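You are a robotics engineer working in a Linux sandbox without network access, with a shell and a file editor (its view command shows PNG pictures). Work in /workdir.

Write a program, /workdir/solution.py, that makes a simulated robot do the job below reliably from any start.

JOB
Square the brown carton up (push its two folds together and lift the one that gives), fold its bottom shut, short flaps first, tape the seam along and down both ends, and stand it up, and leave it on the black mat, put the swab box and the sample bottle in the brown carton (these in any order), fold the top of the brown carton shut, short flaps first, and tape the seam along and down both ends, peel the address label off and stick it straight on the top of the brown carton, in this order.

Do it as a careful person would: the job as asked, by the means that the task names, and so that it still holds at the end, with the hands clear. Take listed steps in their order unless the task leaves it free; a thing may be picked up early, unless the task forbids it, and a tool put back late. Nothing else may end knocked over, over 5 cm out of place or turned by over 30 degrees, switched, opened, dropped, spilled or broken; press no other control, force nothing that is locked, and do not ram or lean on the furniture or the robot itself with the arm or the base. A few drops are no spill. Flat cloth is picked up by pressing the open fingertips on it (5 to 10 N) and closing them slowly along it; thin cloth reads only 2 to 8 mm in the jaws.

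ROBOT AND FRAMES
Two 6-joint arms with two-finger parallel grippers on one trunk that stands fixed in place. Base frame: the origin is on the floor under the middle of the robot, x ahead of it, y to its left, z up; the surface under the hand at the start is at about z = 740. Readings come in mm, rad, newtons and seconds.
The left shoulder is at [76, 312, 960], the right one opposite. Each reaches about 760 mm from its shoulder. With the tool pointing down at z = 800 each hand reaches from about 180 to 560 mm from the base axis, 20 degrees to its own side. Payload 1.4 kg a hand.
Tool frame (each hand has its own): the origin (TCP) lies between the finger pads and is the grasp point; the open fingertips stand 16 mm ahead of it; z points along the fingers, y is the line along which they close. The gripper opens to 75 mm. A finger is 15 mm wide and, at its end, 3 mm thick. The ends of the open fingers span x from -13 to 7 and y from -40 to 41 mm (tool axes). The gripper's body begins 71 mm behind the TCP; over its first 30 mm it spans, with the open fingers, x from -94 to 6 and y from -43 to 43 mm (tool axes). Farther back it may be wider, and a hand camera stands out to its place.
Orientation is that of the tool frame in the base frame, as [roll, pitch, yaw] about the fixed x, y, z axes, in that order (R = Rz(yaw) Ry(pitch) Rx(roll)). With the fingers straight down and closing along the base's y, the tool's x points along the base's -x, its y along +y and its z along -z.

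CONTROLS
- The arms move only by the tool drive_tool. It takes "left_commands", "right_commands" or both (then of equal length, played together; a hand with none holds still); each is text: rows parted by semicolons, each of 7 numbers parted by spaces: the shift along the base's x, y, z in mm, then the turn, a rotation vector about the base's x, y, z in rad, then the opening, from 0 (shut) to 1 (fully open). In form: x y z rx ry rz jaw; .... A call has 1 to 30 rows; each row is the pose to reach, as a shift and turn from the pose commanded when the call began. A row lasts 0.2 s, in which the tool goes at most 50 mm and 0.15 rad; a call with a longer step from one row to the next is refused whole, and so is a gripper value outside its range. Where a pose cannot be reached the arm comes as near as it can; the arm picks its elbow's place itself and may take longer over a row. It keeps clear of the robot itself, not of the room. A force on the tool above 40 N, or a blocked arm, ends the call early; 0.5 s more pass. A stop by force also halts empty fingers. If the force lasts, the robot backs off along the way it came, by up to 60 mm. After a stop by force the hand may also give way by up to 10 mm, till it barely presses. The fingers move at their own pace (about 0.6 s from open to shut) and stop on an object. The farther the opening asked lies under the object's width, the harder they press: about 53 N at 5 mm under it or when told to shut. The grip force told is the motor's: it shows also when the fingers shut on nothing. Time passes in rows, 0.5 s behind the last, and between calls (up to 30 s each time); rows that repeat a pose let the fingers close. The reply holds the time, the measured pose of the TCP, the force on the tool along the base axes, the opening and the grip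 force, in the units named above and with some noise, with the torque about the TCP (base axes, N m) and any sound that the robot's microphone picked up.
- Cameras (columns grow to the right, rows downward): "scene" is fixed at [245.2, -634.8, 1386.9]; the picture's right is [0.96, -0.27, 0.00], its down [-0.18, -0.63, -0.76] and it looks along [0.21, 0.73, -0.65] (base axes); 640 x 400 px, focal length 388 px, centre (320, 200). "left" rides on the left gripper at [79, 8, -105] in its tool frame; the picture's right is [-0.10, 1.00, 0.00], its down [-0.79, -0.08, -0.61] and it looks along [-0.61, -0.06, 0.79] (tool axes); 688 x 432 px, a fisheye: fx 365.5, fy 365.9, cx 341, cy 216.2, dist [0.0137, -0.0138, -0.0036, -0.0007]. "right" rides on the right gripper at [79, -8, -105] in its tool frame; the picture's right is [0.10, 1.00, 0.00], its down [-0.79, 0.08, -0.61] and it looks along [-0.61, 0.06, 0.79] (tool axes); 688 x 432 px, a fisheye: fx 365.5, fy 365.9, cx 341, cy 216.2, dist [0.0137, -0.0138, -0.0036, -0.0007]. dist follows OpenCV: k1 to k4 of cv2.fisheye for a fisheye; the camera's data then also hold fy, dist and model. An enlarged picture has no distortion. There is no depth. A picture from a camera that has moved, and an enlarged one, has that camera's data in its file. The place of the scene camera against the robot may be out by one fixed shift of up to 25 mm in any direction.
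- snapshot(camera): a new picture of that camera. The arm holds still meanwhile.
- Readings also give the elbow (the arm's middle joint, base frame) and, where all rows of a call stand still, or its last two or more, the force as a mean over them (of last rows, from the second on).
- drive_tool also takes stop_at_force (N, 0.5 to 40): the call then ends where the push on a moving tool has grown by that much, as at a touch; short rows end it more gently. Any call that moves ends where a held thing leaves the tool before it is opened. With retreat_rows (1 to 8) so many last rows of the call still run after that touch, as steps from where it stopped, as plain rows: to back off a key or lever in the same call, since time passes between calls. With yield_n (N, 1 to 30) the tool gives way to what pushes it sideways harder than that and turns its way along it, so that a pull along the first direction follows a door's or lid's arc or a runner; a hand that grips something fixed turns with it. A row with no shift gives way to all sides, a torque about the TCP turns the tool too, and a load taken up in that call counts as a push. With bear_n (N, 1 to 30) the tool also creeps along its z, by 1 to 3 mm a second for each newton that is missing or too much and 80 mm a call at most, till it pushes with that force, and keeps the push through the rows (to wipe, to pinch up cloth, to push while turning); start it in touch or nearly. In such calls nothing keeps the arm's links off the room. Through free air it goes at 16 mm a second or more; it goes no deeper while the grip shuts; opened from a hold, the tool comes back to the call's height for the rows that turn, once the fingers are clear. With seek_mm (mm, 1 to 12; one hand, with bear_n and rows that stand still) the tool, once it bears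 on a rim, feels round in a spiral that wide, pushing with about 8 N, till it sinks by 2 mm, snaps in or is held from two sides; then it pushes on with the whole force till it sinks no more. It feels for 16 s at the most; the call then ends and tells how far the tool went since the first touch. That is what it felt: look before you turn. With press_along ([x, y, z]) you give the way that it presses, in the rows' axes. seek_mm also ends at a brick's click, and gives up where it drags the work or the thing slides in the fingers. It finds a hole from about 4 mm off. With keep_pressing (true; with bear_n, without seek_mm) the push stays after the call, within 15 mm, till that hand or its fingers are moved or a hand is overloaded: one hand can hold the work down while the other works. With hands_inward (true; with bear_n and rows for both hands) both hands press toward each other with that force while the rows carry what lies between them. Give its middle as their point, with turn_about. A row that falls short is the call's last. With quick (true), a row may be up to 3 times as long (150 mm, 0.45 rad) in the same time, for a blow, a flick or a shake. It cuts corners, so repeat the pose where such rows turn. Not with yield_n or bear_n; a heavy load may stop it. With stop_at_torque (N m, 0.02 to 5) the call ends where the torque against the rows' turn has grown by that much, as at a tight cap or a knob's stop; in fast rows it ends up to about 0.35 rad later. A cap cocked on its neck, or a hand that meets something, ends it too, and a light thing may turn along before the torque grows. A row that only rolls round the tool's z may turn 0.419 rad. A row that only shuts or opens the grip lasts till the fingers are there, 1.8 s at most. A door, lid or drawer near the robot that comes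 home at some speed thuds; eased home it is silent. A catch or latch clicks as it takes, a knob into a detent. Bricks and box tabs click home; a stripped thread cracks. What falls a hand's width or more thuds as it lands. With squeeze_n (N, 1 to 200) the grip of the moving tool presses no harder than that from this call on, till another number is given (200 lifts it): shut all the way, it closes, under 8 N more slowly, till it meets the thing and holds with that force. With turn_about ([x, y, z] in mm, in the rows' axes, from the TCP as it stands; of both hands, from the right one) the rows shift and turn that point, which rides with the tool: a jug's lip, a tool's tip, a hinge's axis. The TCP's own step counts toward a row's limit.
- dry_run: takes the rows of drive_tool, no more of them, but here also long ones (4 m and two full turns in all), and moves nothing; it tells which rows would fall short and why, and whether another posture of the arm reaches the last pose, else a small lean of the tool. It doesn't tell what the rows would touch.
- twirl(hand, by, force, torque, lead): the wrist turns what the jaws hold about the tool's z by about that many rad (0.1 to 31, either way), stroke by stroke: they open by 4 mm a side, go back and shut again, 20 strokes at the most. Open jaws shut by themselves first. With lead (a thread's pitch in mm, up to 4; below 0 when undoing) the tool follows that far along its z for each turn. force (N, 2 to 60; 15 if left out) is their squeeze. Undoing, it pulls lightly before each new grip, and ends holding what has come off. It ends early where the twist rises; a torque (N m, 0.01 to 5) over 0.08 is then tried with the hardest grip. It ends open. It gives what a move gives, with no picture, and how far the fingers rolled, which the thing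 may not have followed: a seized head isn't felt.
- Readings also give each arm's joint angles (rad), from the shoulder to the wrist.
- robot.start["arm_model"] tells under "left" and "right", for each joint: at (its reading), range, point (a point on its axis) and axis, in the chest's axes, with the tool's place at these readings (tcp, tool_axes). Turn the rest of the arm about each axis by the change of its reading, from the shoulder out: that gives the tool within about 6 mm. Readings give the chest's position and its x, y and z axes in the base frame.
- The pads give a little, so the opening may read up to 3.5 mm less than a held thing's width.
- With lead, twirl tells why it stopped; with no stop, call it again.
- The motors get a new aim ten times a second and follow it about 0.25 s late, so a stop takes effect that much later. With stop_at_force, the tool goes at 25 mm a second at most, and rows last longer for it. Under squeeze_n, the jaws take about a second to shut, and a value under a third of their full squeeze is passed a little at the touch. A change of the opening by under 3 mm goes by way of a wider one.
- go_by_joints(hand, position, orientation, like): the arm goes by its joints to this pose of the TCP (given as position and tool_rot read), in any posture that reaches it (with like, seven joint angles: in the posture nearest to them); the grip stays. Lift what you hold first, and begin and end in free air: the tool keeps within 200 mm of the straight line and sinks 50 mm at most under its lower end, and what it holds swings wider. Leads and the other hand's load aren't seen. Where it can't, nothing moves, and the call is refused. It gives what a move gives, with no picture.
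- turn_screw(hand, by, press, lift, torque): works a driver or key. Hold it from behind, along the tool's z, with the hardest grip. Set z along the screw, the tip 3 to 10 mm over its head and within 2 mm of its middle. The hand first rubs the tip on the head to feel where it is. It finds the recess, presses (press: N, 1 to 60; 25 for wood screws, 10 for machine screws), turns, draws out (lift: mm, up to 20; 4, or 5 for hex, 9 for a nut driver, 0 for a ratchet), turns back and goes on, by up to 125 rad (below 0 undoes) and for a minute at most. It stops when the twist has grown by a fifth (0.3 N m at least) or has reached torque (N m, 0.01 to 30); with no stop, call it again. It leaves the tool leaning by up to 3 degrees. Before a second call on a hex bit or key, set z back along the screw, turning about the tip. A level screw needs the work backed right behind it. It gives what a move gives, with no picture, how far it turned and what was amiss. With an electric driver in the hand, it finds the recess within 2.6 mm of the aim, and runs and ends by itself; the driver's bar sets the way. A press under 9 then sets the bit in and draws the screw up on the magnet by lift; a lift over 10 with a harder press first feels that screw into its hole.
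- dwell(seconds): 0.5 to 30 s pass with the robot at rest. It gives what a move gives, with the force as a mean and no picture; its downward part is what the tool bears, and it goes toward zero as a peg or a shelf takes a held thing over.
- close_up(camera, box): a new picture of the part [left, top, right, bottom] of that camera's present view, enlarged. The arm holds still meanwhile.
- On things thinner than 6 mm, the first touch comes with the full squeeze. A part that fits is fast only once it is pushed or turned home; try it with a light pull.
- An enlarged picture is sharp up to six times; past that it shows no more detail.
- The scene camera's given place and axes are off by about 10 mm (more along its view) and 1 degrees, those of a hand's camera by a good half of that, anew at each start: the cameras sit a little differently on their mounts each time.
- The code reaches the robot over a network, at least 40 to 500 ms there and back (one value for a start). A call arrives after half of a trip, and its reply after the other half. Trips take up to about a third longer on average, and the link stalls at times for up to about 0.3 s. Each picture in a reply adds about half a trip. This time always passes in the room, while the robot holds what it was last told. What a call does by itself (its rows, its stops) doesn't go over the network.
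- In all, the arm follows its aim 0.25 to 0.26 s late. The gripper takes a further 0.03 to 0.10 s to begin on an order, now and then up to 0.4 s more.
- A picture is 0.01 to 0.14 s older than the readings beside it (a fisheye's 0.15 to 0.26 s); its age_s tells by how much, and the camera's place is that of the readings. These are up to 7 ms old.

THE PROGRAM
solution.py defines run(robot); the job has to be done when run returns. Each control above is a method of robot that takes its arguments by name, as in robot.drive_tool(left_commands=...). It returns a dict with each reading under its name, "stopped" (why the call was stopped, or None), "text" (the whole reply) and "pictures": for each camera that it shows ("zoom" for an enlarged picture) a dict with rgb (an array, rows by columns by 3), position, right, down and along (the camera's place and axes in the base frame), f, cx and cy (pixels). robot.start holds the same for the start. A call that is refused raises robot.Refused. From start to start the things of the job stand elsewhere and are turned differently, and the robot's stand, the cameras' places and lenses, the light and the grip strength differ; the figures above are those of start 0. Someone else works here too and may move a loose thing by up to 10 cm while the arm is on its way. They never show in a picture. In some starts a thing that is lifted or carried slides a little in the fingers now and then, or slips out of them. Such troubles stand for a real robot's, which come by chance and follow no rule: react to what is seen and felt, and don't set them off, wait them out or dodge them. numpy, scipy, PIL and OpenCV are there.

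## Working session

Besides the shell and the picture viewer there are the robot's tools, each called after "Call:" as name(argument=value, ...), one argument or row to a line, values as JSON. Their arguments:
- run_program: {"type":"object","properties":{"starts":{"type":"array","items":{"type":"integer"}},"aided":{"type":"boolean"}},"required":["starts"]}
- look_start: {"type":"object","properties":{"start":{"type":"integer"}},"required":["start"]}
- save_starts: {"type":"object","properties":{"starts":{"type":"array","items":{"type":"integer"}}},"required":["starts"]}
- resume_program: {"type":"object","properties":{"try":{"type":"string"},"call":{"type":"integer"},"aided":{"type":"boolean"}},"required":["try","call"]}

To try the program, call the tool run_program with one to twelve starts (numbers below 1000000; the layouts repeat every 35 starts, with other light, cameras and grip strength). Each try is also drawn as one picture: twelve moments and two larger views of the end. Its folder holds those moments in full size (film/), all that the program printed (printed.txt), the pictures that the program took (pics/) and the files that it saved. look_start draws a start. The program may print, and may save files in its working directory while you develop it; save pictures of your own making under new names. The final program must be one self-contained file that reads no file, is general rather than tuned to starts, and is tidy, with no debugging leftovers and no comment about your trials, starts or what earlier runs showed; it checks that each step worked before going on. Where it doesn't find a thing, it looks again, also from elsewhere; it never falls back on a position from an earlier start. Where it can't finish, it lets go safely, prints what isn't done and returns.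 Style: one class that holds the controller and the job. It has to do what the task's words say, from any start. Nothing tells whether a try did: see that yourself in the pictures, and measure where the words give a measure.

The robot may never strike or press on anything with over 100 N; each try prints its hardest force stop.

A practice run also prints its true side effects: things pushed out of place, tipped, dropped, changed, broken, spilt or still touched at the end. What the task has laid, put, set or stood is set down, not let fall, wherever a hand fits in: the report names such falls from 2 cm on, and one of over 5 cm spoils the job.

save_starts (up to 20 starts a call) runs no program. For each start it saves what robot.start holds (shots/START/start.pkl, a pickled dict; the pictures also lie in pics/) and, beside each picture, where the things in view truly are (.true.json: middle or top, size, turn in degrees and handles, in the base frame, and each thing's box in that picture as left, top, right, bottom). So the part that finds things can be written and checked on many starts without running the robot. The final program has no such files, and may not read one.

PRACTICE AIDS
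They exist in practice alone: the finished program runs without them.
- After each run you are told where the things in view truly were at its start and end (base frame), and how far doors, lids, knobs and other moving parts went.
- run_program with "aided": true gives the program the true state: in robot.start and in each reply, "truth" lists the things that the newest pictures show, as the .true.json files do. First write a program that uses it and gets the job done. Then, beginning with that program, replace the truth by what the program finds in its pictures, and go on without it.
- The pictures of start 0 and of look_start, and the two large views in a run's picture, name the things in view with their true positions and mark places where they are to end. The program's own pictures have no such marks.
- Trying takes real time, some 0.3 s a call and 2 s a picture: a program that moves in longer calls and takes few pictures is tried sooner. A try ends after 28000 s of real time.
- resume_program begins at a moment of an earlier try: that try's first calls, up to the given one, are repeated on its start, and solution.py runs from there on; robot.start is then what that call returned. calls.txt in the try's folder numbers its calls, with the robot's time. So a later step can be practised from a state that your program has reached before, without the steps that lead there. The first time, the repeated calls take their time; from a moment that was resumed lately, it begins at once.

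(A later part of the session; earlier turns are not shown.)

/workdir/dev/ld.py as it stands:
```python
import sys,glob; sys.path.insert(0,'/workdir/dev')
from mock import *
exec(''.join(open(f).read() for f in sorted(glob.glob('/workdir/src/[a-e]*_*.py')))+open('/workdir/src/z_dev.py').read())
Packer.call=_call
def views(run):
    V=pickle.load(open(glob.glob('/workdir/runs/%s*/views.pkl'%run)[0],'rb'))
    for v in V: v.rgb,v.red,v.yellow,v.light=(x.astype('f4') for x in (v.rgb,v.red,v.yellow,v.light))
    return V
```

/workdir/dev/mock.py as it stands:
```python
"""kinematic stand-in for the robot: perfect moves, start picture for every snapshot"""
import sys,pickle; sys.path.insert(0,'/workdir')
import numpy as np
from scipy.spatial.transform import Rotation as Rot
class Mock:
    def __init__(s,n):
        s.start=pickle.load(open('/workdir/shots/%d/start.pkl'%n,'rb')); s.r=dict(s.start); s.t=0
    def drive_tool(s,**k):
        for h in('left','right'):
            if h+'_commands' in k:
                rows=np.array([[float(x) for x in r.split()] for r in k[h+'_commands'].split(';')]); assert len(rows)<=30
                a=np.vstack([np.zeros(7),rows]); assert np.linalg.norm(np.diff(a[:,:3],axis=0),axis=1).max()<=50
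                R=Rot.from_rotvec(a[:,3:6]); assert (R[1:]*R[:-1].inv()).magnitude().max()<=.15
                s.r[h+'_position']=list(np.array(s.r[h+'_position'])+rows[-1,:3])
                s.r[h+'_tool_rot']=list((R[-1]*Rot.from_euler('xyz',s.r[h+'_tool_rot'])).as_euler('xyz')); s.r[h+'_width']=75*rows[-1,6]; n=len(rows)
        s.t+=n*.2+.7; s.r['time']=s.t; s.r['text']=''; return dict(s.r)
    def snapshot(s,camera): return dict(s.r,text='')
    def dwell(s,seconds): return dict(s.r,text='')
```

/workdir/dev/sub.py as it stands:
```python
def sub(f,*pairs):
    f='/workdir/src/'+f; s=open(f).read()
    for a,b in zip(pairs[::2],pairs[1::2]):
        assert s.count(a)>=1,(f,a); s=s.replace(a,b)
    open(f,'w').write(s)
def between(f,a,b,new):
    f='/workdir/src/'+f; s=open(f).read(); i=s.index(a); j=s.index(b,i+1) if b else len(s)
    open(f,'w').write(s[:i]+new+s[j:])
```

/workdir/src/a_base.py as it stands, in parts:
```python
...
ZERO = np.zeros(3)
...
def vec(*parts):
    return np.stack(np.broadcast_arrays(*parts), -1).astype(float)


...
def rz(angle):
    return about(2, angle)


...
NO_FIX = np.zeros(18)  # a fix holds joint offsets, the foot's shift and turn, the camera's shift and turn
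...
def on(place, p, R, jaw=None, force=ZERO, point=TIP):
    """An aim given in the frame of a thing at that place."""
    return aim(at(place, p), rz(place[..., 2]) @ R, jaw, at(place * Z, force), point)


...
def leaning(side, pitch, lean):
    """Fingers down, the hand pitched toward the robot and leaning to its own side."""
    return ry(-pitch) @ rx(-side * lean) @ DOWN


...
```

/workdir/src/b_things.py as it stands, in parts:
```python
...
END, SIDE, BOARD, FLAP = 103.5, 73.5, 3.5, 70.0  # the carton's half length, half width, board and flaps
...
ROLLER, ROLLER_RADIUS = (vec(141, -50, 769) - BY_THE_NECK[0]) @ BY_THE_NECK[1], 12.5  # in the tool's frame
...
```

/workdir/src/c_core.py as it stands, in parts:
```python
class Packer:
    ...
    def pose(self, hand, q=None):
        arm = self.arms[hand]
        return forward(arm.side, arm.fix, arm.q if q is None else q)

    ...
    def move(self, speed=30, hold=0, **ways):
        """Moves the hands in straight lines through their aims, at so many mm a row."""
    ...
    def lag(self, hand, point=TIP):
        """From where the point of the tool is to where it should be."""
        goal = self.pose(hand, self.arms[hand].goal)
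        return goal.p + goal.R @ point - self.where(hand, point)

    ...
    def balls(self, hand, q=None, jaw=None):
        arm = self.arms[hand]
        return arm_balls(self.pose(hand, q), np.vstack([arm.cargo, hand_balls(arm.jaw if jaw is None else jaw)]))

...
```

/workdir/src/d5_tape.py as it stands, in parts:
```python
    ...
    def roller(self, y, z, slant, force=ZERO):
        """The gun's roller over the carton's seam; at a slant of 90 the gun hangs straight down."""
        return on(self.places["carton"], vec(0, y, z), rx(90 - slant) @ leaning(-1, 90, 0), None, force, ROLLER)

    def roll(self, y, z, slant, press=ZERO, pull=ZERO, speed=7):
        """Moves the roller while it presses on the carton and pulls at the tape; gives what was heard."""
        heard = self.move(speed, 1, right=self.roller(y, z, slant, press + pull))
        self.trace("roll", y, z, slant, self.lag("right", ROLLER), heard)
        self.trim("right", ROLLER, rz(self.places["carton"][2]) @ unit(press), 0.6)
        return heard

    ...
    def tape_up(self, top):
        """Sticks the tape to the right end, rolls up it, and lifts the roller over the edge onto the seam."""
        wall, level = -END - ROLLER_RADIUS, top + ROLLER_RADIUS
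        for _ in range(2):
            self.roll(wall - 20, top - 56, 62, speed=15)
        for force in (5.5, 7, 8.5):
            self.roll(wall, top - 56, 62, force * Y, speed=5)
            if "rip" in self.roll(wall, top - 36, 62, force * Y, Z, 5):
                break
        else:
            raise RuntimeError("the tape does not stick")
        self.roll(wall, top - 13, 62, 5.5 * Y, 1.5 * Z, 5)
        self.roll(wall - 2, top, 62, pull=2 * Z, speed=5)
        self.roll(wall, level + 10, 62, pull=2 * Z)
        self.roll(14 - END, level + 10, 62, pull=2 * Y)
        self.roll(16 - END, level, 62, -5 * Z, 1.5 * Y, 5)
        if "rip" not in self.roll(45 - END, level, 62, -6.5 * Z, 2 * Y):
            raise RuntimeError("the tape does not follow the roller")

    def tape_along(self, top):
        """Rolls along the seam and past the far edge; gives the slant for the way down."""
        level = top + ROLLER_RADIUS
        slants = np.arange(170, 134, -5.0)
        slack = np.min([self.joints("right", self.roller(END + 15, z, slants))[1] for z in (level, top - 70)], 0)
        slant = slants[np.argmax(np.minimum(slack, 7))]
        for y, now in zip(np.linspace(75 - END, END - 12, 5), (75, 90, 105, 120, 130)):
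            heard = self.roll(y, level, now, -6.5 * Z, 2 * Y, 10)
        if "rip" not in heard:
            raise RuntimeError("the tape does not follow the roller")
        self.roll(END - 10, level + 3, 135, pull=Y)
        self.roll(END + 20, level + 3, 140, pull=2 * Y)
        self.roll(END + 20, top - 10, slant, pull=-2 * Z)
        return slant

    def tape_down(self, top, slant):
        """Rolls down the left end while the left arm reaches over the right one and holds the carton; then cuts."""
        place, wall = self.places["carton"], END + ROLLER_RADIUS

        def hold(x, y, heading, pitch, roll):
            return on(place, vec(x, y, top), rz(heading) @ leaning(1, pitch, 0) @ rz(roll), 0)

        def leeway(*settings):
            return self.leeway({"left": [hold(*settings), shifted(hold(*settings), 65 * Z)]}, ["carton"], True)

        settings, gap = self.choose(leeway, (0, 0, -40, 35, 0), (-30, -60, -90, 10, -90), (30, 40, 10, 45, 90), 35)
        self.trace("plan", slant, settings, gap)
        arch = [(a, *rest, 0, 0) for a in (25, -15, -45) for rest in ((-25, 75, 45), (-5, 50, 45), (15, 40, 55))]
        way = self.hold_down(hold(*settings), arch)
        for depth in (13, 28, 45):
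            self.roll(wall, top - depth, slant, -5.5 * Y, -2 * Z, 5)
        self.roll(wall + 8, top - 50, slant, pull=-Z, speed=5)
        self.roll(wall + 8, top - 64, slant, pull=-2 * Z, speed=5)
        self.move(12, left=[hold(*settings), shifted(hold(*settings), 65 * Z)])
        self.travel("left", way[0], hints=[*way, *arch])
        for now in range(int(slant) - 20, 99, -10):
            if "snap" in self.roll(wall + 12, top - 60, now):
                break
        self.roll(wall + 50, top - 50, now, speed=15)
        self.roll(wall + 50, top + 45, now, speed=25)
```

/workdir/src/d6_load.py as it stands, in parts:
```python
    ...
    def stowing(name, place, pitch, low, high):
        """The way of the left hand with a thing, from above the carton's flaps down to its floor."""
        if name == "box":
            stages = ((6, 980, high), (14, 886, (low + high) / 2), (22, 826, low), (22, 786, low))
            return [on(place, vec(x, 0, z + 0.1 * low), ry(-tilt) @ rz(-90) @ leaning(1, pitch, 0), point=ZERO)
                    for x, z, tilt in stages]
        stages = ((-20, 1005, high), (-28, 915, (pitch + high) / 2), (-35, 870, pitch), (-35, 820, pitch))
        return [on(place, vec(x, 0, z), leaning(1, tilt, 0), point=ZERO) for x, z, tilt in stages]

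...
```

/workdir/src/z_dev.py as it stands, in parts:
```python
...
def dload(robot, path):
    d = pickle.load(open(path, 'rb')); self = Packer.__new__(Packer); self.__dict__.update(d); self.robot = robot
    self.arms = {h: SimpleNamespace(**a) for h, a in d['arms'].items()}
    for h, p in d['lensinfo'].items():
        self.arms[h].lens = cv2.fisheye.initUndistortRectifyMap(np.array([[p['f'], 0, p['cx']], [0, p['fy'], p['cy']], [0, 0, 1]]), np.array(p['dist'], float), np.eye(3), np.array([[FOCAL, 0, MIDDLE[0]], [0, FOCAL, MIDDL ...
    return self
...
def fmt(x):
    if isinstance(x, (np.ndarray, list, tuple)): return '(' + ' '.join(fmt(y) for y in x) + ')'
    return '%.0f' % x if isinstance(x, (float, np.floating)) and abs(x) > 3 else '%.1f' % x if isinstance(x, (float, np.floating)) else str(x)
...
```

```bash
cd /workdir; python3 - <<'E'
import sys; sys.path.insert(0,'dev')
from sub import *
sub('d5_tape.py',
'''        self.roll(wall - 2, top, 62, pull=2 * Z, speed=5)
        self.roll(wall, level + 10, 62, pull=2 * Z)
        self.roll(14 - END, level + 10, 62, pull=2 * Y)
        self.roll(16 - END, level, 62, -5 * Z, 1.5 * Y, 5)
        if "rip" not in self.roll(45 - END, level, 62, -6.5 * Z, 2 * Y):''',
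'''        self.roll(wall - 2, top, 62, speed=5)
        self.roll(wall - 2, level + 10, 62)
        self.roll(14 - END, level + 10, 62)
        self.roll(16 - END, level, 62, -5 * Z, 0.5 * Y, 5)
        if "rip" not in self.roll(45 - END, level, 62, -7 * Z, 1.5 * Y):''',
'heard = self.roll(y, level, now, -6.5 * Z, 2 * Y, 10)','heard = self.roll(y, level, now, -7 * Z, 1.5 * Y, 10)',
'''        self.roll(END - 10, level + 3, 135, pull=Y)
        self.roll(END + 20, level + 3, 140, pull=2 * Y)
        self.roll(END + 20, top - 10, slant, pull=-2 * Z)''',
'''        self.roll(END - 10, level + 5, 135)
        self.roll(END + 22, level + 5, 140)
        self.roll(END + 22, top - 10, slant)''',
'''        self.roll(wall + 8, top - 50, slant, pull=-Z, speed=5)
        self.roll(wall + 8, top - 64, slant, pull=-2 * Z, speed=5)
''','''        self.roll(wall + 14, top - 45, slant)
''',
'''        for now in range(int(slant) - 20, 99, -10):
            if "snap" in self.roll(wall + 12, top - 60, now):
                break
        self.roll(wall + 50, top - 50, now, speed=15)
        self.roll(wall + 50, top + 45, now, speed=25)
''','''        self.move(15, right=[self.roller(wall + 25, top - 40, 135), self.roller(wall + 45, top + 60, 110)])
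''',
'''self.lag("right", ROLLER), heard)''','''self.lag("right", ROLLER), np.degrees(self.pose("right").R[:, 2] @ rz(self.places["carton"][2]))[1:], heard)''')
E
./res 069_start3 8 11
```

```text
069_start3 call 204
1818 solution.py
```

Call:
resume_program(
  try="069_start3",
  call=204,
  aided=true,
)

```text
start 3: the program ran to its end; ended at 490 s after 30 calls; force stops 0; side effects: water sample is still touched; picture: runs/070_start3/film.png
truly, at the start (base frame, mm): brown carton middle [380.0, 70.0, 744.0], turned -90.0 degrees; black mat top [385.0, 0.0, 742.0], turned -90.0 degrees; swab box middle [307.0, 259.0, 760.0], turned 50.0 degrees; brown carton inside top [335.0, 70.0, 815.0], turned -90.0 degrees; sample bottle middle [425.0, 329.0, 777.0], turned 29.0 degrees; address label middle [540.0, 275.0, 815.0], turned -90.0 degrees; brown carton back bottom flap middle [294.0, -70.0, 753.0], turned to 0.0 degrees (shut 90.0, open 0.0); brown carton front bottom flap middle [294.0, 70.0, 744.0], turned to 0.0 degrees (shut 90.0, open 0.0); brown carton right bottom flap middle [298.0, -100.0, 746.0], turned to -0.0 degrees (shut 90.0, open 0.0); brown carton left bottom flap middle [298.0, 100.0, 750.0], turned to 0.0 degrees (shut 90.0, open 0.0); brown carton back wall middle [380.0, -70.0, 753.0], turned to 178.0 degrees (shut 90.0, open 0.0); brown carton right wall middle [380.0, -100.0, 746.0], turned to 2.0 degrees (shut 90.0, open 0.0); brown carton left wall middle [380.0, 100.0, 750.0], turned to 2.0 degrees (shut 90.0, open 0.0); brown carton back top flap middle [466.0, -70.0, 753.0], turned to 0.0 degrees (shut 90.0, open 0.0); brown carton left top flap middle [462.0, 100.0, 750.0], turned to 0.0 degrees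 (shut 90.0, open 0.0); brown carton right top flap middle [462.0, -100.0, 746.0], turned to -0.0 degrees (shut 90.0, open 0.0)
truly, at the end (base frame, mm): brown carton middle [511.0, -30.0, 794.0], turned -85.0 degrees; black mat top [385.0, 0.0, 742.0], turned -90.0 degrees; swab box middle [469.0, -37.0, 769.0], turned -86.0 degrees; sample bottle middle [453.0, 270.0, 807.0], turned 33.0 degrees; address label middle [540.0, 275.0, 815.0], turned -90.0 degrees; label feeder middle [566.0, 275.0, 777.0], turned -90.0 degrees; brown carton left top flap middle [431.0, 63.0, 877.0], turned to -1.2 degrees (shut 90.0, open 0.0); brown carton left wall middle [431.0, 63.0, 794.0], turned to 87.2 degrees (shut 90.0, open 0.0); red tape gun middle [296.0, -230.0, 771.0], turned -71.0 degrees; brown carton left bottom flap middle [436.0, 27.0, 748.0], turned to 89.9 degrees (shut 90.0, open 0.0); brown carton front top flap middle [511.0, -30.0, 881.0], turned to -0.3 degrees (shut 90.0, open 0.0); green tea towel middle [358.0, -476.0, 757.0]; brown carton right top flap middle [448.0, -140.0, 877.0], turned to 0.4 degrees (shut 90.0, open 0.0); brown carton back top flap middle [369.0, -48.0, 881.0], turned to 1.1 degrees (shut 90.0, open 0.0); brown carton back wall middle [368.0, -48.0, 794.0], turned to 92.8 degrees (shut 90.0, open 0.0); brown carton back bottom flap middle [404.0, -45.0, 744.0], turned to 90.0 degrees (shut 90.0, open 0.0)
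truly, parts that move: brown carton back bottom flap turns from 90 (shut) to 0 (open) degrees: 0 at the start, 0 to 90.3 on the way, 90 at the end; brown carton front bottom flap turns from 90 (shut) to 0 (open) degrees: 0 at the start, 0 to 90.4 on the way, 90.3 at the end; brown carton right bottom flap turns from 90 (shut) to 0 (open) degrees: -0 at the start, -0 to 90.3 on the way, 90 at the end; brown carton left bottom flap turns from 90 (shut) to 0 (open) degrees: 0 at the start, 0 to 90.1 on the way, 89.9 at the end; brown carton back wall turns from 90 (shut) to 0 (open) degrees: 178 at the start, 92.8 to 178 on the way, 92.8 at the end; brown carton right wall turns from 90 (shut) to 0 (open) degrees: 2 at the start, 2 to 87.2 on the way, 87.2 at the end; brown carton left wall turns from 90 (shut) to 0 (open) degrees: 2 at the start, 2 to 87.2 on the way, 87.2 at the end; brown carton back top flap turns from 90 (shut) to 0 (open) degrees: 0 at the start, 0 to 1.9 on the way, 1.1 at the end
```

```bash
cd /workdir; N=150 ./logs
```

```text
== 070_start3
205 plan (0.0 0.0 -0.0) 21
207 locate box (315 260 50) (-0.4 2.2 -0.1) 0.9 1.0 C=[519 -32 794] y-85 t90 BB=90 FB~90 LB=90 LW=87 RB~90
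209 locate box (316 260 49) (0.5 -0.3 -0.3) 0.9 1.0 C=[519 -32 794] y-85 t90 BB=90 FB~90 LB=90 LW=87 RB~90
211 grip box 44 l(315 259 760) F(0 1 1) r(236 -333 980) F(0 0 -1) C=[519 -32 794] y-85 t90 BB=90 FB~90 LB=90 LW=87 RB~90
212 plan (17 32) 25
216 stow l(464 -38 969) F(-2 2 -2) r(236 -333 980) F(2 0 0) C=[519 -32 794] y-85 t90 BB=90 FB~90 LB=90 LW=87 RB~90
218 stow l(469 -37 872) F(2 -3 0) r(236 -333 980) F(1 0 1) C=[519 -32 794] y-85 t90 BB=90 FB~90 LB=90 LW=87 RB~90
219 stow l(476 -39 812) F(4 -4 0) r(236 -333 980) F(0 0 0) C=[519 -32 794] y-85 t90 BB=90 FB~90 LB=90 LW=87 RB~90
220 down (-0.7 0.3 -5) l(476 -38 777) F(3 -4 7) r(236 -333 980) F(0 0 0) C=[519 -32 794] y-85 t90 BB=90 FB~90 LB=89 LW=87 RB~90
223 out l(465 -39 967) F(0 0 -1) r(235 -333 980) F(1 0 0) C=[519 -32 794] y-85 t90 BB=90 FB~90 LB=89 LW=87 RB~90
223 plan (-77 5 0.0) 15
225 locate bottle (434 328 -0.4) (-0.8 -2.3 0.0) 0.9 1.0 C=[519 -32 794] y-85 t90 BB~90 FB~90 LB=89 LW=87 RB~90
227 locate bottle (456 279 -0.4) (22 -49 0.0) 0.6 1.0 C=[519 -32 794] y-85 t90 BB~90 FB~90 LB=89 LW=87 RB~90
227 locate bottle (462 266 -0.4) (28 -62 0.0) 0.9 1.0 C=[519 -32 794] y-85 t90 BB~90 FB~90 LB=89 LW=87 RB~90
227 plan (1.0 11 0.0) 14
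229 locate bottle (465 269 -0.4) (2.9 3.0 0.0) 0.9 1.0 C=[519 -32 794] y-85 t90 BB=90 FB~90 LB=89 LW=87 RB~90
231 locate bottle (464 270 -0.4) (-0.6 1.5 0.0) 0.9 1.0 C=[519 -32 794] y-85 t90 BB=90 FB~90 LB=89 LW=87 RB~90
233 grip bottle 38 l(464 271 797) F(1 -1 3) r(235 -333 980) F(0 0 0) C=[519 -32 794] y-85 t90 BB=90 FB~90 LB=89 LW=87 RB~90
    return 3 * np.min([self.joints("left", target)[1] for target in self.stowing(name, *settings)], 0)
               ~~~~~~^^^^^^^^^^^^^^^^^^^^^^^^^^^^^^^^^^^^^^^^^^^^^^^^^^^^^^^^^^^^^^^^^^^^^^^^^^^^^^^^^
    return _wrapreduction(a, np.minimum, 'min', axis, None, out,
                          keepdims=keepdims, initial=initial, where=where)
    return ufunc.reduce(obj, axis, dtype, out, **passkwargs)
           ~~~~~~~~~~~~^^^^^^^^^^^^^^^^^^^^^^^^^^^^^^^^^^^^^
ValueError: setting an array element with a sequence. The requested array has an inhomogeneous shape after 1 dimensions. The detected shape was (4,) + inhomogeneous part.
calls 234 cpu 3 time 489.8
```

```bash
cd /workdir; python3 - <<'E'
import sys; sys.path.insert(0,'dev')
from sub import *
sub('d6_load.py','''        stages = ((-20, 1005, high), (-28, 915, (pitch + high) / 2), (-35, 870, pitch), (-35, 820, pitch))
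        return [on(place, vec(x, 0, z), leaning(1, tilt, 0), point=ZERO) for x, z, tilt in stages]''',
'''        stages = ((-20, 1005, 1), (-28, 915, 0.5), (-35, 870, 0), (-35, 820, 0))
        return [on(place, vec(x, 0, z), leaning(1, pitch + share * (high - pitch), 0), point=ZERO)
                for x, z, share in stages]''')
E
./res 069_start3 8 11
```

```text
069_start3 call 204
1819 solution.py
```

Call:
resume_program(
  try="069_start3",
  call=204,
  aided=true,
)

```text
start 3: the program ran to its end; ended at 629 s after 100 calls; force stops 0; side effects: none; picture: runs/071_start3/film.png
truly, at the start (base frame, mm): brown carton middle [380.0, 70.0, 744.0], turned -90.0 degrees; black mat top [385.0, 0.0, 742.0], turned -90.0 degrees; swab box middle [307.0, 259.0, 760.0], turned 50.0 degrees; brown carton inside top [335.0, 70.0, 815.0], turned -90.0 degrees; sample bottle middle [425.0, 329.0, 777.0], turned 29.0 degrees; address label middle [540.0, 275.0, 815.0], turned -90.0 degrees; brown carton back bottom flap middle [294.0, -70.0, 753.0], turned to 0.0 degrees (shut 90.0, open 0.0); brown carton front bottom flap middle [294.0, 70.0, 744.0], turned to 0.0 degrees (shut 90.0, open 0.0); brown carton right bottom flap middle [298.0, -100.0, 746.0], turned to -0.0 degrees (shut 90.0, open 0.0); brown carton left bottom flap middle [298.0, 100.0, 750.0], turned to 0.0 degrees (shut 90.0, open 0.0); brown carton back wall middle [380.0, -70.0, 753.0], turned to 178.0 degrees (shut 90.0, open 0.0); brown carton right wall middle [380.0, -100.0, 746.0], turned to 2.0 degrees (shut 90.0, open 0.0); brown carton left wall middle [380.0, 100.0, 750.0], turned to 2.0 degrees (shut 90.0, open 0.0); brown carton back top flap middle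 [466.0, -70.0, 753.0], turned to 0.0 degrees (shut 90.0, open 0.0); brown carton left top flap middle [462.0, 100.0, 750.0], turned to 0.0 degrees (shut 90.0, open 0.0); brown carton right top flap middle [462.0, -100.0, 746.0], turned to -0.0 degrees (shut 90.0, open 0.0)
truly, at the end (base frame, mm): brown carton middle [580.0, -86.0, 794.0], turned -99.0 degrees; black mat top [385.0, 0.0, 742.0], turned -90.0 degrees; swab box middle [536.0, -82.0, 769.0], turned -100.0 degrees; sample bottle middle [472.0, -70.0, 782.0], turned 22.0 degrees; address label middle [540.0, 275.0, 815.0], turned -90.0 degrees; red tape gun middle [296.0, -230.0, 771.0], turned -71.0 degrees; brown carton back top flap middle [438.0, -69.0, 881.0], turned to 1.4 degrees (shut 90.0, open 0.0); brown carton back wall middle [438.0, -68.0, 794.0], turned to 92.2 degrees (shut 90.0, open 0.0); brown carton left top flap middle [521.0, -12.0, 840.0], turned to 91.9 degrees (shut 90.0, open 0.0); brown carton right top flap middle [497.0, -143.0, 846.0], turned to 82.1 degrees (shut 90.0, open 0.0); brown carton left wall middle [525.0, 23.0, 794.0], turned to 87.8 degrees (shut 90.0, open 0.0); brown carton right wall middle [492.0, -178.0, 794.0], turned to 87.8 degrees (shut 90.0, open 0.0); brown carton front top flap middle [562.0, -84.0, 876.0], turned to 30.5 degrees (shut 90.0, open 0.0); brown carton left bottom flap middle [521.0, -12.0, 747.0], turned to 89.7 degrees (shut 90.0, open 0.0); brown carton right bottom flap middle [497.0, -143.0, 747.0], turned to 89.7 degrees (shut 90.0, open 0.0); green tea towel middle [358.0, -476.0, 757.0]
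truly, parts that move: brown carton back bottom flap turns from 90 (shut) to 0 (open) degrees: 0 at the start, 0 to 90 on the way, 90 at the end; brown carton front bottom flap turns from 90 (shut) to 0 (open) degrees: 0 at the start, 0 to 90.3 on the way, 90.1 at the end; brown carton right bottom flap turns from 90 (shut) to 0 (open) degrees: -0 at the start, -0 to 90 on the way, 89.7 at the end; brown carton left bottom flap turns from 90 (shut) to 0 (open) degrees: 0 at the start, 0 to 90 on the way, 89.7 at the end; brown carton back wall turns from 90 (shut) to 0 (open) degrees: 178 at the start, 92.2 to 178 on the way, 92.2 at the end; brown carton right wall turns from 90 (shut) to 0 (open) degrees: 2 at the start, 2 to 87.8 on the way, 87.8 at the end; brown carton left wall turns from 90 (shut) to 0 (open) degrees: 2 at the start, 2 to 87.8 on the way, 87.8 at the end; brown carton back top flap turns from 90 (shut) to 0 (open) degrees: 0 at the start, 0 to 7 on the way, 1.4 at the end
```

```bash
cd /workdir; N=150 ./logs | tail -n +12
```

```text
221 plan (-77 5 0.0) 15
223 locate bottle (434 328 -0.4) (-0.8 -2.4 0.0) 0.9 1.0 C=[519 -31 794] y-85 t90 BB~90 FB~90 LB=89 LW=87 RB~90
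225 locate bottle (455 279 -0.4) (21 -49 0.0) 0.6 1.0 C=[519 -31 794] y-85 t90 BB~90 FB~90 LB=89 LW=87 RB~90
225 locate bottle (462 267 -0.4) (27 -60 0.0) 0.9 1.0 C=[519 -31 794] y-85 t90 BB~90 FB~90 LB=89 LW=87 RB~90
225 plan (0.8 10 0.0) 15
227 locate bottle (465 269 -0.4) (3 1.2 0.0) 0.9 1.0 C=[519 -31 794] y-85 t90 BB=90 FB~90 LB=89 LW=87 RB~90
229 locate bottle (464 270 -0.4) (-0.2 0.9 0.0) 0.9 1.0 C=[519 -31 794] y-85 t90 BB=90 FB~90 LB=89 LW=87 RB~90
231 grip bottle 38 l(466 269 797) F(2 0 4) r(236 -333 980) F(0 0 0) C=[519 -31 794] y-85 t90 BB=90 FB~90 LB=89 LW=87 RB~90
232 plan (10 31) 25
234 stow l(434 -41 989) F(-2 3 -3) r(236 -333 980) F(0 0 0) C=[519 -31 794] y-85 t90 BB=90 FB~90 LB=89 LW=87 RB~90
235 stow l(423 -41 900) F(2 -2 0) r(236 -333 980) F(1 0 0) C=[519 -31 794] y-85 t90 BB=90 FB~90 LB=89 LW=87 RB~90
236 stow l(415 -42 855) F(1 -2 0) r(236 -333 980) F(0 -1 0) C=[519 -31 794] y-85 t90 BB=90 FB~90 LB=89 LW=87 RB~90
237 down (0.6 -0.7 -1.6) l(415 -42 806) F(2 -2 3) r(236 -333 980) F(0 0 0) C=[519 -31 794] y-85 t90 BB=90 FB~90 LB=89 LW=87 RB~90
240 out l(435 -42 990) F(1 -2 1) r(236 -333 980) F(0 0 0) C=[519 -31 794] y-85 t90 BB=90 FB~90 LB=89 LW=87 RB~90
DONE 8 fill the carton call 240 time 507.1
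244 see tall (450 -39 4) (104) (0.9 0.9) C=[519 -31 794] y-85 t90 BB~90 FB~90 LB=89 LW=87 RB=89
244 plan (459 -75 8) (25 10) 32
248 carry 5 l(446 71 818) F(-3 8 0) r(462 -135 816) F(2 -6 -1) C=[518 -24 794] y-85 t90 BB~90 FB~90 LB=89 LW=87 RB=89
249 carry 8 l(452 29 817) F(-3 8 2) r(478 -177 816) F(-3 -5 0) C=[528 -62 794] y-82 t90 BB~90 FB~90 LB=89 LW=87 RB=89
250 carry 9 l(451 29 816) F(-4 9 4) r(478 -176 815) F(-2 -6 2) C=[528 -62 794] y-82 t90 BB~90 FB~90 LB=89 LW=87 RB=89
251 carry None l(447 57 857) F(0 0 -2) r(483 -204 859) F(1 0 -1) C=[528 -62 794] y-82 t90 BB~90 FB~90 LB=89 LW=87 RB=89
255 see tall (460 -80 8) (76) (0.9 0.8) C=[530 -68 794] y-83 t90 BB=90 FB~90 LB=89 LW=87 RB=89
255 plan 8 (21)
259 fold 0 (1.4 1.8) (0 0) l(412 19 901) F(-2 0 0) r(440 -187 899) F(0 -1 0) C=[530 -68 794] y-83 t90 BB~90 FB~90 LB=89 LW=87 RB=89
260 fold 29 (28 28) (-0.2 -0.3) l(416 -6 895) F(-3 4 2) r(437 -163 893) F(2 -3 2) C=[530 -68 794] y-83 t90 BB=90 FB~90 LB=89 LT=23 LW=87 RB=89 RT=26
261 fold 56 (54 54) (0.0 -0.0) l(420 -27 880) F(-4 4 3) r(433 -144 878) F(2 -3 3) C=[530 -68 794] y-83 t90 BB=90 FB~90 LB=89 LT=49 LW=87 RB=89 RT=51
262 fold 82 (79 79) (0.3 0.3) l(422 -39 858) F(-3 2 3) r(432 -134 857) F(-1 -2 4) C=[530 -68 794] y-83 t90 BB=90 FB~90 LB=89 LT=75 LW=87 RB=89 RT=76
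263 fold 107 (104 106) (0.6 0.7) l(423 -39 834) F(-1 1 3) r(432 -134 833) F(-3 -2 4) C=[530 -68 794] y-83 t90 BB=90 FB~90 LB=89 LT=100 LW=87 RB=89 RT=102
264 fold 132 (131 132) (1.1 0.8) l(421 -26 811) F(2 -2 3) r(434 -145 811) F(0 0 3) C=[530 -68 794] y-83 t90 BB=90 FB=90 LB=89 LT=128 LW=87 RB=89 RT=128
265 fold 152 (153 142) (1.2 0.8) l(418 -11 798) F(-3 1 0) r(435 -149 802) F(0 3 8) C=[530 -68 794] y-83 t90 BB=90 FB=90 LB=89 LT=150 LW=87 RB=89 RT=136
266 fold 152 (153 143) (1.0 2.2) l(418 -11 798) F(-2 0 1) r(435 -149 801) F(2 5 9) C=[530 -68 794] y-83 t90 BB=90 FB=90 LB=89 LT=150 LW=87 RB=89 RT=136
267 fold 152 (154 144) (0.9 3) l(417 -10 797) F(2 -4 0) r(436 -150 801) F(-2 5 9) C=[530 -68 794] y-83 t90 BB=90 FB=90 LB=89 LT=153 LW=87 RB=89 RT=136
268 fold 152 (153 145) (0.5 5) l(417 -11 798) F(-1 -1 0) r(436 -151 801) F(0 6 8) C=[530 -69 794] y-83 t90 BB=90 FB=90 LB=89 LT=152 LW=87 RB=89 RT=136
269 fold 152 (153 145) (0.3 5) l(417 -11 798) F(-2 0 2) r(436 -151 801) F(0 7 8) C=[530 -69 794] y-83 t90 BB=90 FB=90 LB=89 LT=152 LW=87 RB=89 RT=136
270 dwelt l(418 -11 798) F(-2 -1 1) r(436 -151 801) F(-1 7 9) C=[530 -69 794] y-83 t90 BB=90 FB=90 LB=89 LT=152 LW=87 RB=89 RT=136
271 folded l(416 -12 931) F(-4 3 -2) r(436 -155 929) F(-4 0 -2) C=[530 -69 794] y-82 t90 BB=90 FB~90 LB=89 LT=92 LW=87 RB=89 RT=82
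275 see tall (462 -82 8) (72) (0.8 0.9) C=[530 -69 794] y-82 t90 BB~90 FB~90 LB=89 LT=92 LW=87 RB=89 RT=82
275 plan (47 36 21 43 -45) 16
279 fold 0 (-1.7 -1.7) (0 0) l(386 -93 901) F(-5 2 0) r(538 -72 900) F(6 0 0) C=[531 -70 794] y-83 t90 BB~90 FB~90 FT=7 LB=89 LT=92 LW=87 RB=89 RT=82
280 fold 12 (4 3) (0.2 0.2) l(391 -92 896) F(-6 1 0) r(534 -73 902) F(7 0 2) C=[536 -71 794] y-85 t90 BB~90 FB~90 FT=13 LB=89 LT=92 LW=87 RB=89 RT=82
281 fold 17 (8 11) (1.5 1.6) l(395 -89 893) F(-7 1 0) r(527 -76 899) F(0 -1 -1) C=[539 -73 795] y-87 t90 BB~90 BT=2 FB~90 FT=19 LB=89 LT=92 LW=87 RB=89 RT=82
282 fold 22 (15 17) (2.8 2.5) l(399 -86 889) F(-5 -2 1) r(522 -76 896) F(8 -1 2) C=[543 -74 794] y-89 t90 BB~90 BT=3 FB~90 FT=25 LB=89 LT=91 LW=87 RB=89 RT=82
283 fold 29 (21 19) (4 3) l(401 -83 882) F(-9 -2 2) r(520 -78 895) F(10 1 2) C=[544 -75 794] y-89 t90 BB~90 BT=5 FB~90 FT=29 LB=89 LT=91 LW=87 RB=89 RT=82
284 fold 33 (30 27) (5 5) l(404 -79 875) F(-9 0 1) r(515 -80 892) F(2 1 1) C=[547 -78 794] y-91 t90 BB~90 BT=5 FB~90 FT=38 LB=89 LT=91 LW=87 RB=89 RT=82
285 fold 41 (38 29) (6 6) l(404 -77 868) F(-11 1 2) r(513 -80 890) F(9 0 5) C=[548 -78 794] y-91 t90 BB~90 BT=6 FB~90 FT=40 LB=89 LT=91 LW=87 RB=89 RT=82
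286 fold 43 (43 33) (6 8) l(404 -76 865) F(-12 2 2) r(511 -80 888) F(10 2 5) C=[548 -78 794] y-91 t90 BB~90 BT=7 FB~90 FT=42 LB=89 LT=91 LW=87 RB=89 RT=83
287 fold 47 (65 76) (6 9) l(427 -67 868) F(0 -1 0) r(463 -89 870) F(1 0 2) C=[574 -88 794] y-99 t90 BB~90 FB~90 FT=30 LB=89 LT=91 LW=87 RB=89 RT=82
288 fold 79 (96 85) (3 5) l(434 -73 845) F(-3 1 2) r(471 -86 856) F(3 -2 13) C=[583 -88 794] y-97 t90 BB~90 BT=2 FB~90 FT=30 LB=89 LT=91 LW=87 RB=89 RT=82
289 fold 90 (101 85) (0.7 4) l(435 -80 841) F(-3 1 4) r(475 -85 856) F(0 -8 23) C=[583 -88 794] y-97 t90 BB~90 BT=5 FB~90 FT=30 LB=89 LT=91 LW=87 RB=89 RT=82
290 fold 90 (100 85) (-1.0 5) l(435 -82 842) F(-3 1 1) r(475 -85 856) F(-1 -9 24) C=[583 -88 794] y-97 t90 BB~90 BT=5 FB~90 FT=30 LB=89 LT=91 LW=87 RB=89 RT=82
291 fold 90 (100 85) (-2.0 5) l(435 -82 842) F(-4 2 0) r(475 -84 856) F(0 -9 25) C=[583 -87 794] y-97 t90 BB~90 BT=5 FB~90 FT=30 LB=89 LT=91 LW=87 RB=89 RT=82
292 fold 90 (100 85) (-2.0 6) l(435 -82 842) F(-3 1 0) r(475 -84 856) F(0 -8 25) C=[583 -87 794] y-97 t90 BB~90 BT=5 FB~90 FT=30 LB=89 LT=91 LW=87 RB=89 RT=82
293 fold 90 (100 85) (-2.0 7) l(435 -82 842) F(-3 0 0) r(476 -84 856) F(-2 -8 25) C=[583 -87 794] y-97 t90 BB~90 BT=5 FB~90 FT=30 LB=89 LT=91 LW=87 RB=89 RT=82
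294 fold 90 (100 85) (-2.0 8) l(435 -82 842) F(-3 1 1) r(475 -84 855) F(-1 -8 25) C=[583 -87 794] y-97 t90 BB~90 BT=5 FB~90 FT=30 LB=89 LT=91 LW=87 RB=89 RT=82
295 fold 90 (100 86) (-2.0 8) l(435 -82 842) F(-3 1 0) r(475 -85 855) F(0 -9 26) C=[583 -87 794] y-97 t90 BB~90 BT=5 FB~90 FT=30 LB=89 LT=91 LW=87 RB=89 RT=82
296 fold 90 (100 86) (-2.0 9) l(435 -82 842) F(-4 0 1) r(475 -85 855) F(0 -8 26) C=[583 -87 795] y-97 t90 BB~90 BT=5 FB~90 FT=30 LB=89 LT=91 LW=87 RB=89 RT=82
297 fold 90 (100 87) (-2.0 9) l(435 -82 842) F(-3 0 1) r(474 -85 854) F(0 -8 26) C=[583 -87 795] y-97 t90 BB~90 BT=5 FB~90 FT=30 LB=89 LT=91 LW=87 RB=89 RT=82
298 dwelt l(435 -82 842) F(-3 1 0) r(474 -85 854) F(1 -7 26) C=[583 -87 795] y-97 t90 BB~90 BT=5 FB~90 FT=30 LB=89 LT=91 LW=87 RB=89 RT=82
299 folded l(444 -83 936) F(0 1 -2) r(480 -79 934) F(-1 1 -1) C=[588 -88 794] y-99 t90 BB~90 FB~90 FT=30 LB=89 LT=91 LW=87 RB=89 RT=82
303 see roofed (519 -78 -11) (67 61) (0.9 0.8) C=[588 -88 794] y-99 t90 BB~90 FB~90 FT=30 LB=89 LT=91 LW=87 RB~89 RT=82
DONE 9 fold the top call 303 time 625.5
   [304] right hand out of reach, approached as far as the arm can: row 11 (row 11: the arm would meet the other arm; short by 17.0 mm and 0.105 rad) (-64 11 116 17 31 40) (12 17 82 71 23 -60) (-64 11 116 17 31 40) (35 2
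  File "solution.py", line 1193, in pick
    self.travel(hand, grasp(100), hold=1)
    ~~~~~~~~~~~^^^^^^^^^^^^^^^^^^^^^^^^^^
  File "solution.py", line 688, in travel
    self.drive({hand: self.order(hand, path)}, {hand: [jaw] * len(path)}, hold)
    ~~~~~~~~~~^^^^^^^^^^^^^^^^^^^^^^^^^^^^^^^^^^^^^^^^^^^^^^^^^^^^^^^^^^^^^^^^^
  File "solution.py", line 551, in drive
    raise RuntimeError("a move was cut short: %s" % (reply["stopped"] or "out of reach"))
RuntimeError: a move was cut short: out of reach
calls 304 cpu 8 time 629.0
```

```bash
cd /workdir; grep "\[304\]" runs/071_start3/log.txt; tail -3 runs/071_start3/calls.txt | cut -c1-1500; cat dev/lay.py; ls dev
```

```text
   [304] right hand out of reach, approached as far as the arm can: row 11 (row 11: the arm would meet the other arm; short by 17.0 mm and 0.105 rad) (-64 11 116 17 31 40) (12 17 82 71 23 -60) (-64 11 116 17 31 40) (35 2.3 130 55 2.7 -75)
302 625.5 s drive_tool
303 625.7 s snapshot
304 629.0 s drive_tool
from ld import *
import json
def truth(n):
    T={}
    for f in sorted(glob.glob('/workdir/shots/%d/pics/*.true.json'%n)):
        j=json.load(open(f))
        for t in (j if isinstance(j,list) else j.get('things',[])): T[t['name']]=t
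    return T
def lay(n):
    T=truth(n); P=Packer(Mock(n)); P.trace=lambda *a:None; P.n=0; P.T={}
    M=T.get('black mat'); P.places['mat']=vec(*M['top'][:2],0); P.furnish()
    for k,tn,dy in (('gun','red tape gun',0),('box','swab box',0),('bottle','sample bottle',0),('label','address label',90)):
        t=T.get(tn)
        if t: P.note(k,vec(*t['centre'][:2],wrap(t['yaw']+dy) if k!='bottle' else 0))
        elif k=='gun': P.note(k,P.places['mat']+(29,-310,5))
    t=T.get('brown carton') or dict(centre=[M['top'][0]-5,M['top'][1]+70,0],yaw=-90); P.places['flat']=vec(*(np.array(t['centre'])+rz(t['yaw'])@vec(70,0,0))[:2],wrap(t['yaw']+90))
    P.homes=dict(P.places); return P
if __name__=='__main__':
    for n in range(35):
        try: P=lay(n)
        except Exception as e: print(n,repr(e)); continue
        m=P.places['mat']; print(n,fmt(m[:2]),*[k[:3]+fmt(P.places[k]) for k in('flat','gun','box','bottle','label') if k in P.places])
__pycache__
cal1.py
cal2.py
fitk.py
geo.py
hold1.py
hold2.py
lay.py
ld.py
lib.py
mock.py
mont.py
p1.py
p2.py
p3.py
p4.py
reach.py
rect.py
s1.py
s2.py
s3.py
s4.py
s5.py
s6.py
s7.py
s8.py
sheet.py
shots.py
sub.py
t1.py
t2.py
t3.py
t4.py
t5.py
t6.py
vis.py
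```

```bash
cd /workdir; cat dev/ld.py; cat dev/geo.py | head -70; cat > dev/q1.py <<'E'
from ld import *
P=dload(Mock(3),'/workdir/runs/071_start3/step9.pkl')
L=P.arms['left']; R=P.arms['right']
print(L.fix,R.fix)
q0=R.q; q1=vec(35,2.3,130,55,2.7,-75)
for nominal in (0,1):
  if nominal: L.fix=NO_FIX; R.fix=NO_FIX
  for q in np.linspace(q0,q1,8):
    a,ra=P.balls('left'); b,rb=P.balls('right',q,1)
    D=cdist(a,b)-ra[:,None]-rb; i,j=np.unravel_index(D.argmin(),D.shape)
    print(fmt(q),'%.0f'%D.min(),i,len(a),fmt(a[i]),ra[i],j,fmt(b[j]),rb[j])
E
cd dev; python3 q1.py
```

```text
import sys,glob; sys.path.insert(0,'/workdir/dev')
from mock import *
exec(''.join(open(f).read() for f in sorted(glob.glob('/workdir/src/[a-e]*_*.py')))+open('/workdir/src/z_dev.py').read())
Packer.call=_call
def views(run):
    V=pickle.load(open(glob.glob('/workdir/runs/%s*/views.pkl'%run)[0],'rb'))
    for v in V: v.rgb,v.red,v.yellow,v.light=(x.astype('f4') for x in (v.rgb,v.red,v.yellow,v.light))
    return V
import sys; sys.path.insert(0,'/workdir/dev')
from lib import *
K=pickle.load(open('/workdir/runs/018_start3/gun.pkl','rb'))['kin']
def hand(jaw=0):
    S=[]
    for s in(1,-1):
        for z,x0,x1,t in((14,-3,6,1.5),(6,-10,6,2),(-2,-17,6,2.5),(-12,-25,6,3.5),(-24,-33,4,5.5),(-38,-44,2,8),(-52,-75,0,11)):
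            for x in np.linspace(x0,x1,int((x1-x0)/max(7,t*1.5))+2): S.append((x,s*(jaw*37.5+t),z,t))
    for x in np.linspace(-81,-3,5):
        for y in np.linspace(-29,29,4): S.append((x,y,-76,15))
    for z in(-105,-130,-155): S.append((-40,0,z,30))
    S.append((-78,0,-100,16))
    for x in(0,15,30,45,60,75): S.append((x,0,-125,7))
    S.append((93,0,-122,18))
    return np.array(S,float)
HS={}
def body(k,q,jaw=0):
    p,R,P,X=k.fk(q,True); j=round(jaw,1)
    if j not in HS: HS[j]=hand(j)
    h=HS[j]; S=[np.c_[p+h[:,:3]@R.T,h[:,3]]]
    W=p+R@A(-44,0,-185)
    for a,b,r,n in((P[1],P[2],42,6),(P[2],P[3],40,8),(P[3],W,34,3),(W,W+X[4]*70,33,3)):
        S.append(np.c_[np.linspace(a,b,n),np.full(n,r)])
    return np.vstack(S)
def gunballs(P,G):
    S=[(141,-50,z,12.5) for z in(-15,0,15)]+[(125,-30,z,7) for z in(-20,0,20)]+[(x,-17,0,17) for x in range(-140,-30,20)]
    S+=[(37+30*cosd(a),7.5+30*sind(a),0,31) for a in range(0,360,45)]+[(105,-30,0,22)]
    S=np.array(S,float); return np.c_[P+(S[:,:3]-ROLLER)@G.T,S[:,3]]
def gap(a,b): return (np.linalg.norm(a[:,None,:3]-b[None,:,:3],axis=2)-a[:,None,3]-b[None,:,3]).min()
def boxgap(S,c,half,R=np.eye(3)):
    d=np.abs((S[:,:3]-c)@R)-half
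    return (np.linalg.norm(np.maximum(d,0),axis=1)+np.minimum(d.max(1),0)-S[:,3]).min()
def solve(h,p,R,q0=None):
    k=K[h]; o=(-9,None)
    for s in ([q0] if q0 is not None else [])+[A(0,.5,1.6,.5,a,0) for a in(1.57,.8,2.3)]:
        q,e=k.ik(p,R,s,40); m=k.margin(q).min() if e<1 else -e/200
        if m>o[0]: o=(m,q)
        if m>0: break
    return o
def rack(S,M): return boxgap(S,A(M[0]+355,M[1]+680,1000),A(300,300,1000))
def plat(S): return boxgap(S[:-20],A(0,0,840),A(168,440,28))
H0=hand(0)
def touch(hinge,out,a,r,R,L=70,W=98):
    """tip position for pressing a flap folded in by a deg: shifts outward until the hand just clears the flap"""
    u=-out*sind(a)+Z*cosd(a); n=out*cosd(a)+Z*sind(a); B=np.c_[u,n,np.cross(u,n)]
    for off in np.arange(0,60,.5):
        t=hinge+u*r+n*off; p=t-R@A(1.5,0,16)
        S=np.c_[p+H0[:,:3]@R.T,H0[:,3]]
        if boxgap(S,hinge+u*L/2,A(L/2,1.75,W),B)>=0: break
    return p,off
[-0.3  0.2 -0.  -1.9  1.2 -0.9 -0.1 -0.7  1.   0.1 -0.3 -0.  -4.2  0.4 -3.3  0.5  0.3  0. ] [ 0.   0.3 -0.1 -1.3 -1.  -0.9  0.1  0.7  0.6 -0.2 -0.6  0.  -0.6  2.2  4.1 -0.2 -0.6 -0.4]
(12 17 82 71 23 -60) 92 10 62 (322 -62 1022) 11.0 10 (385 -144 1070) 11.0
(15 15 89 69 20 -63) 65 10 62 (322 -62 1022) 11.0 10 (361 -135 1047) 11.0
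(18 13 96 66 17 -65) 47 10 62 (322 -62 1022) 11.0 10 (336 -130 1024) 11.0
(22 10 103 64 14 -67) 35 10 62 (322 -62 1022) 11.0 28 (331 -124 1027) 17.0
(25 8 110 62 11 -69) 26 28 62 (289 -67 1024) 17.0 28 (302 -122 1005) 17.0
(28 6 116 60 8 -71) 25 26 62 (251 -69 986) 17.0 28 (273 -124 983) 17.0
(32 4 123 57 6 -73) 25 26 62 (251 -69 986) 17.0 40 (272 -124 985) 16.0
(35 2.3 130 55 2.7 -75) 13 28 62 (289 -67 1024) 17.0 48 (301 -130 1026) 34.0
(12 17 82 71 23 -60) 96 10 62 (322 -59 1016) 11.0 10 (382 -145 1070) 11.0
(15 15 89 69 20 -63) 68 10 62 (322 -59 1016) 11.0 10 (358 -136 1047) 11.0
(18 13 96 66 17 -65) 50 10 62 (322 -59 1016) 11.0 10 (332 -130 1024) 11.0
(22 10 103 64 14 -67) 39 10 62 (322 -59 1016) 11.0 28 (327 -125 1026) 17.0
(25 8 110 62 11 -69) 29 28 62 (289 -63 1019) 17.0 28 (299 -123 1005) 17.0
(28 6 116 60 8 -71) 30 27 62 (269 -63 1000) 17.0 28 (269 -125 984) 17.0
(32 4 123 57 6 -73) 31 27 62 (269 -63 1000) 17.0 40 (269 -126 984) 16.0
(35 2.3 130 55 2.7 -75) 19 28 62 (289 -63 1019) 17.0 48 (299 -132 1024) 34.0
```

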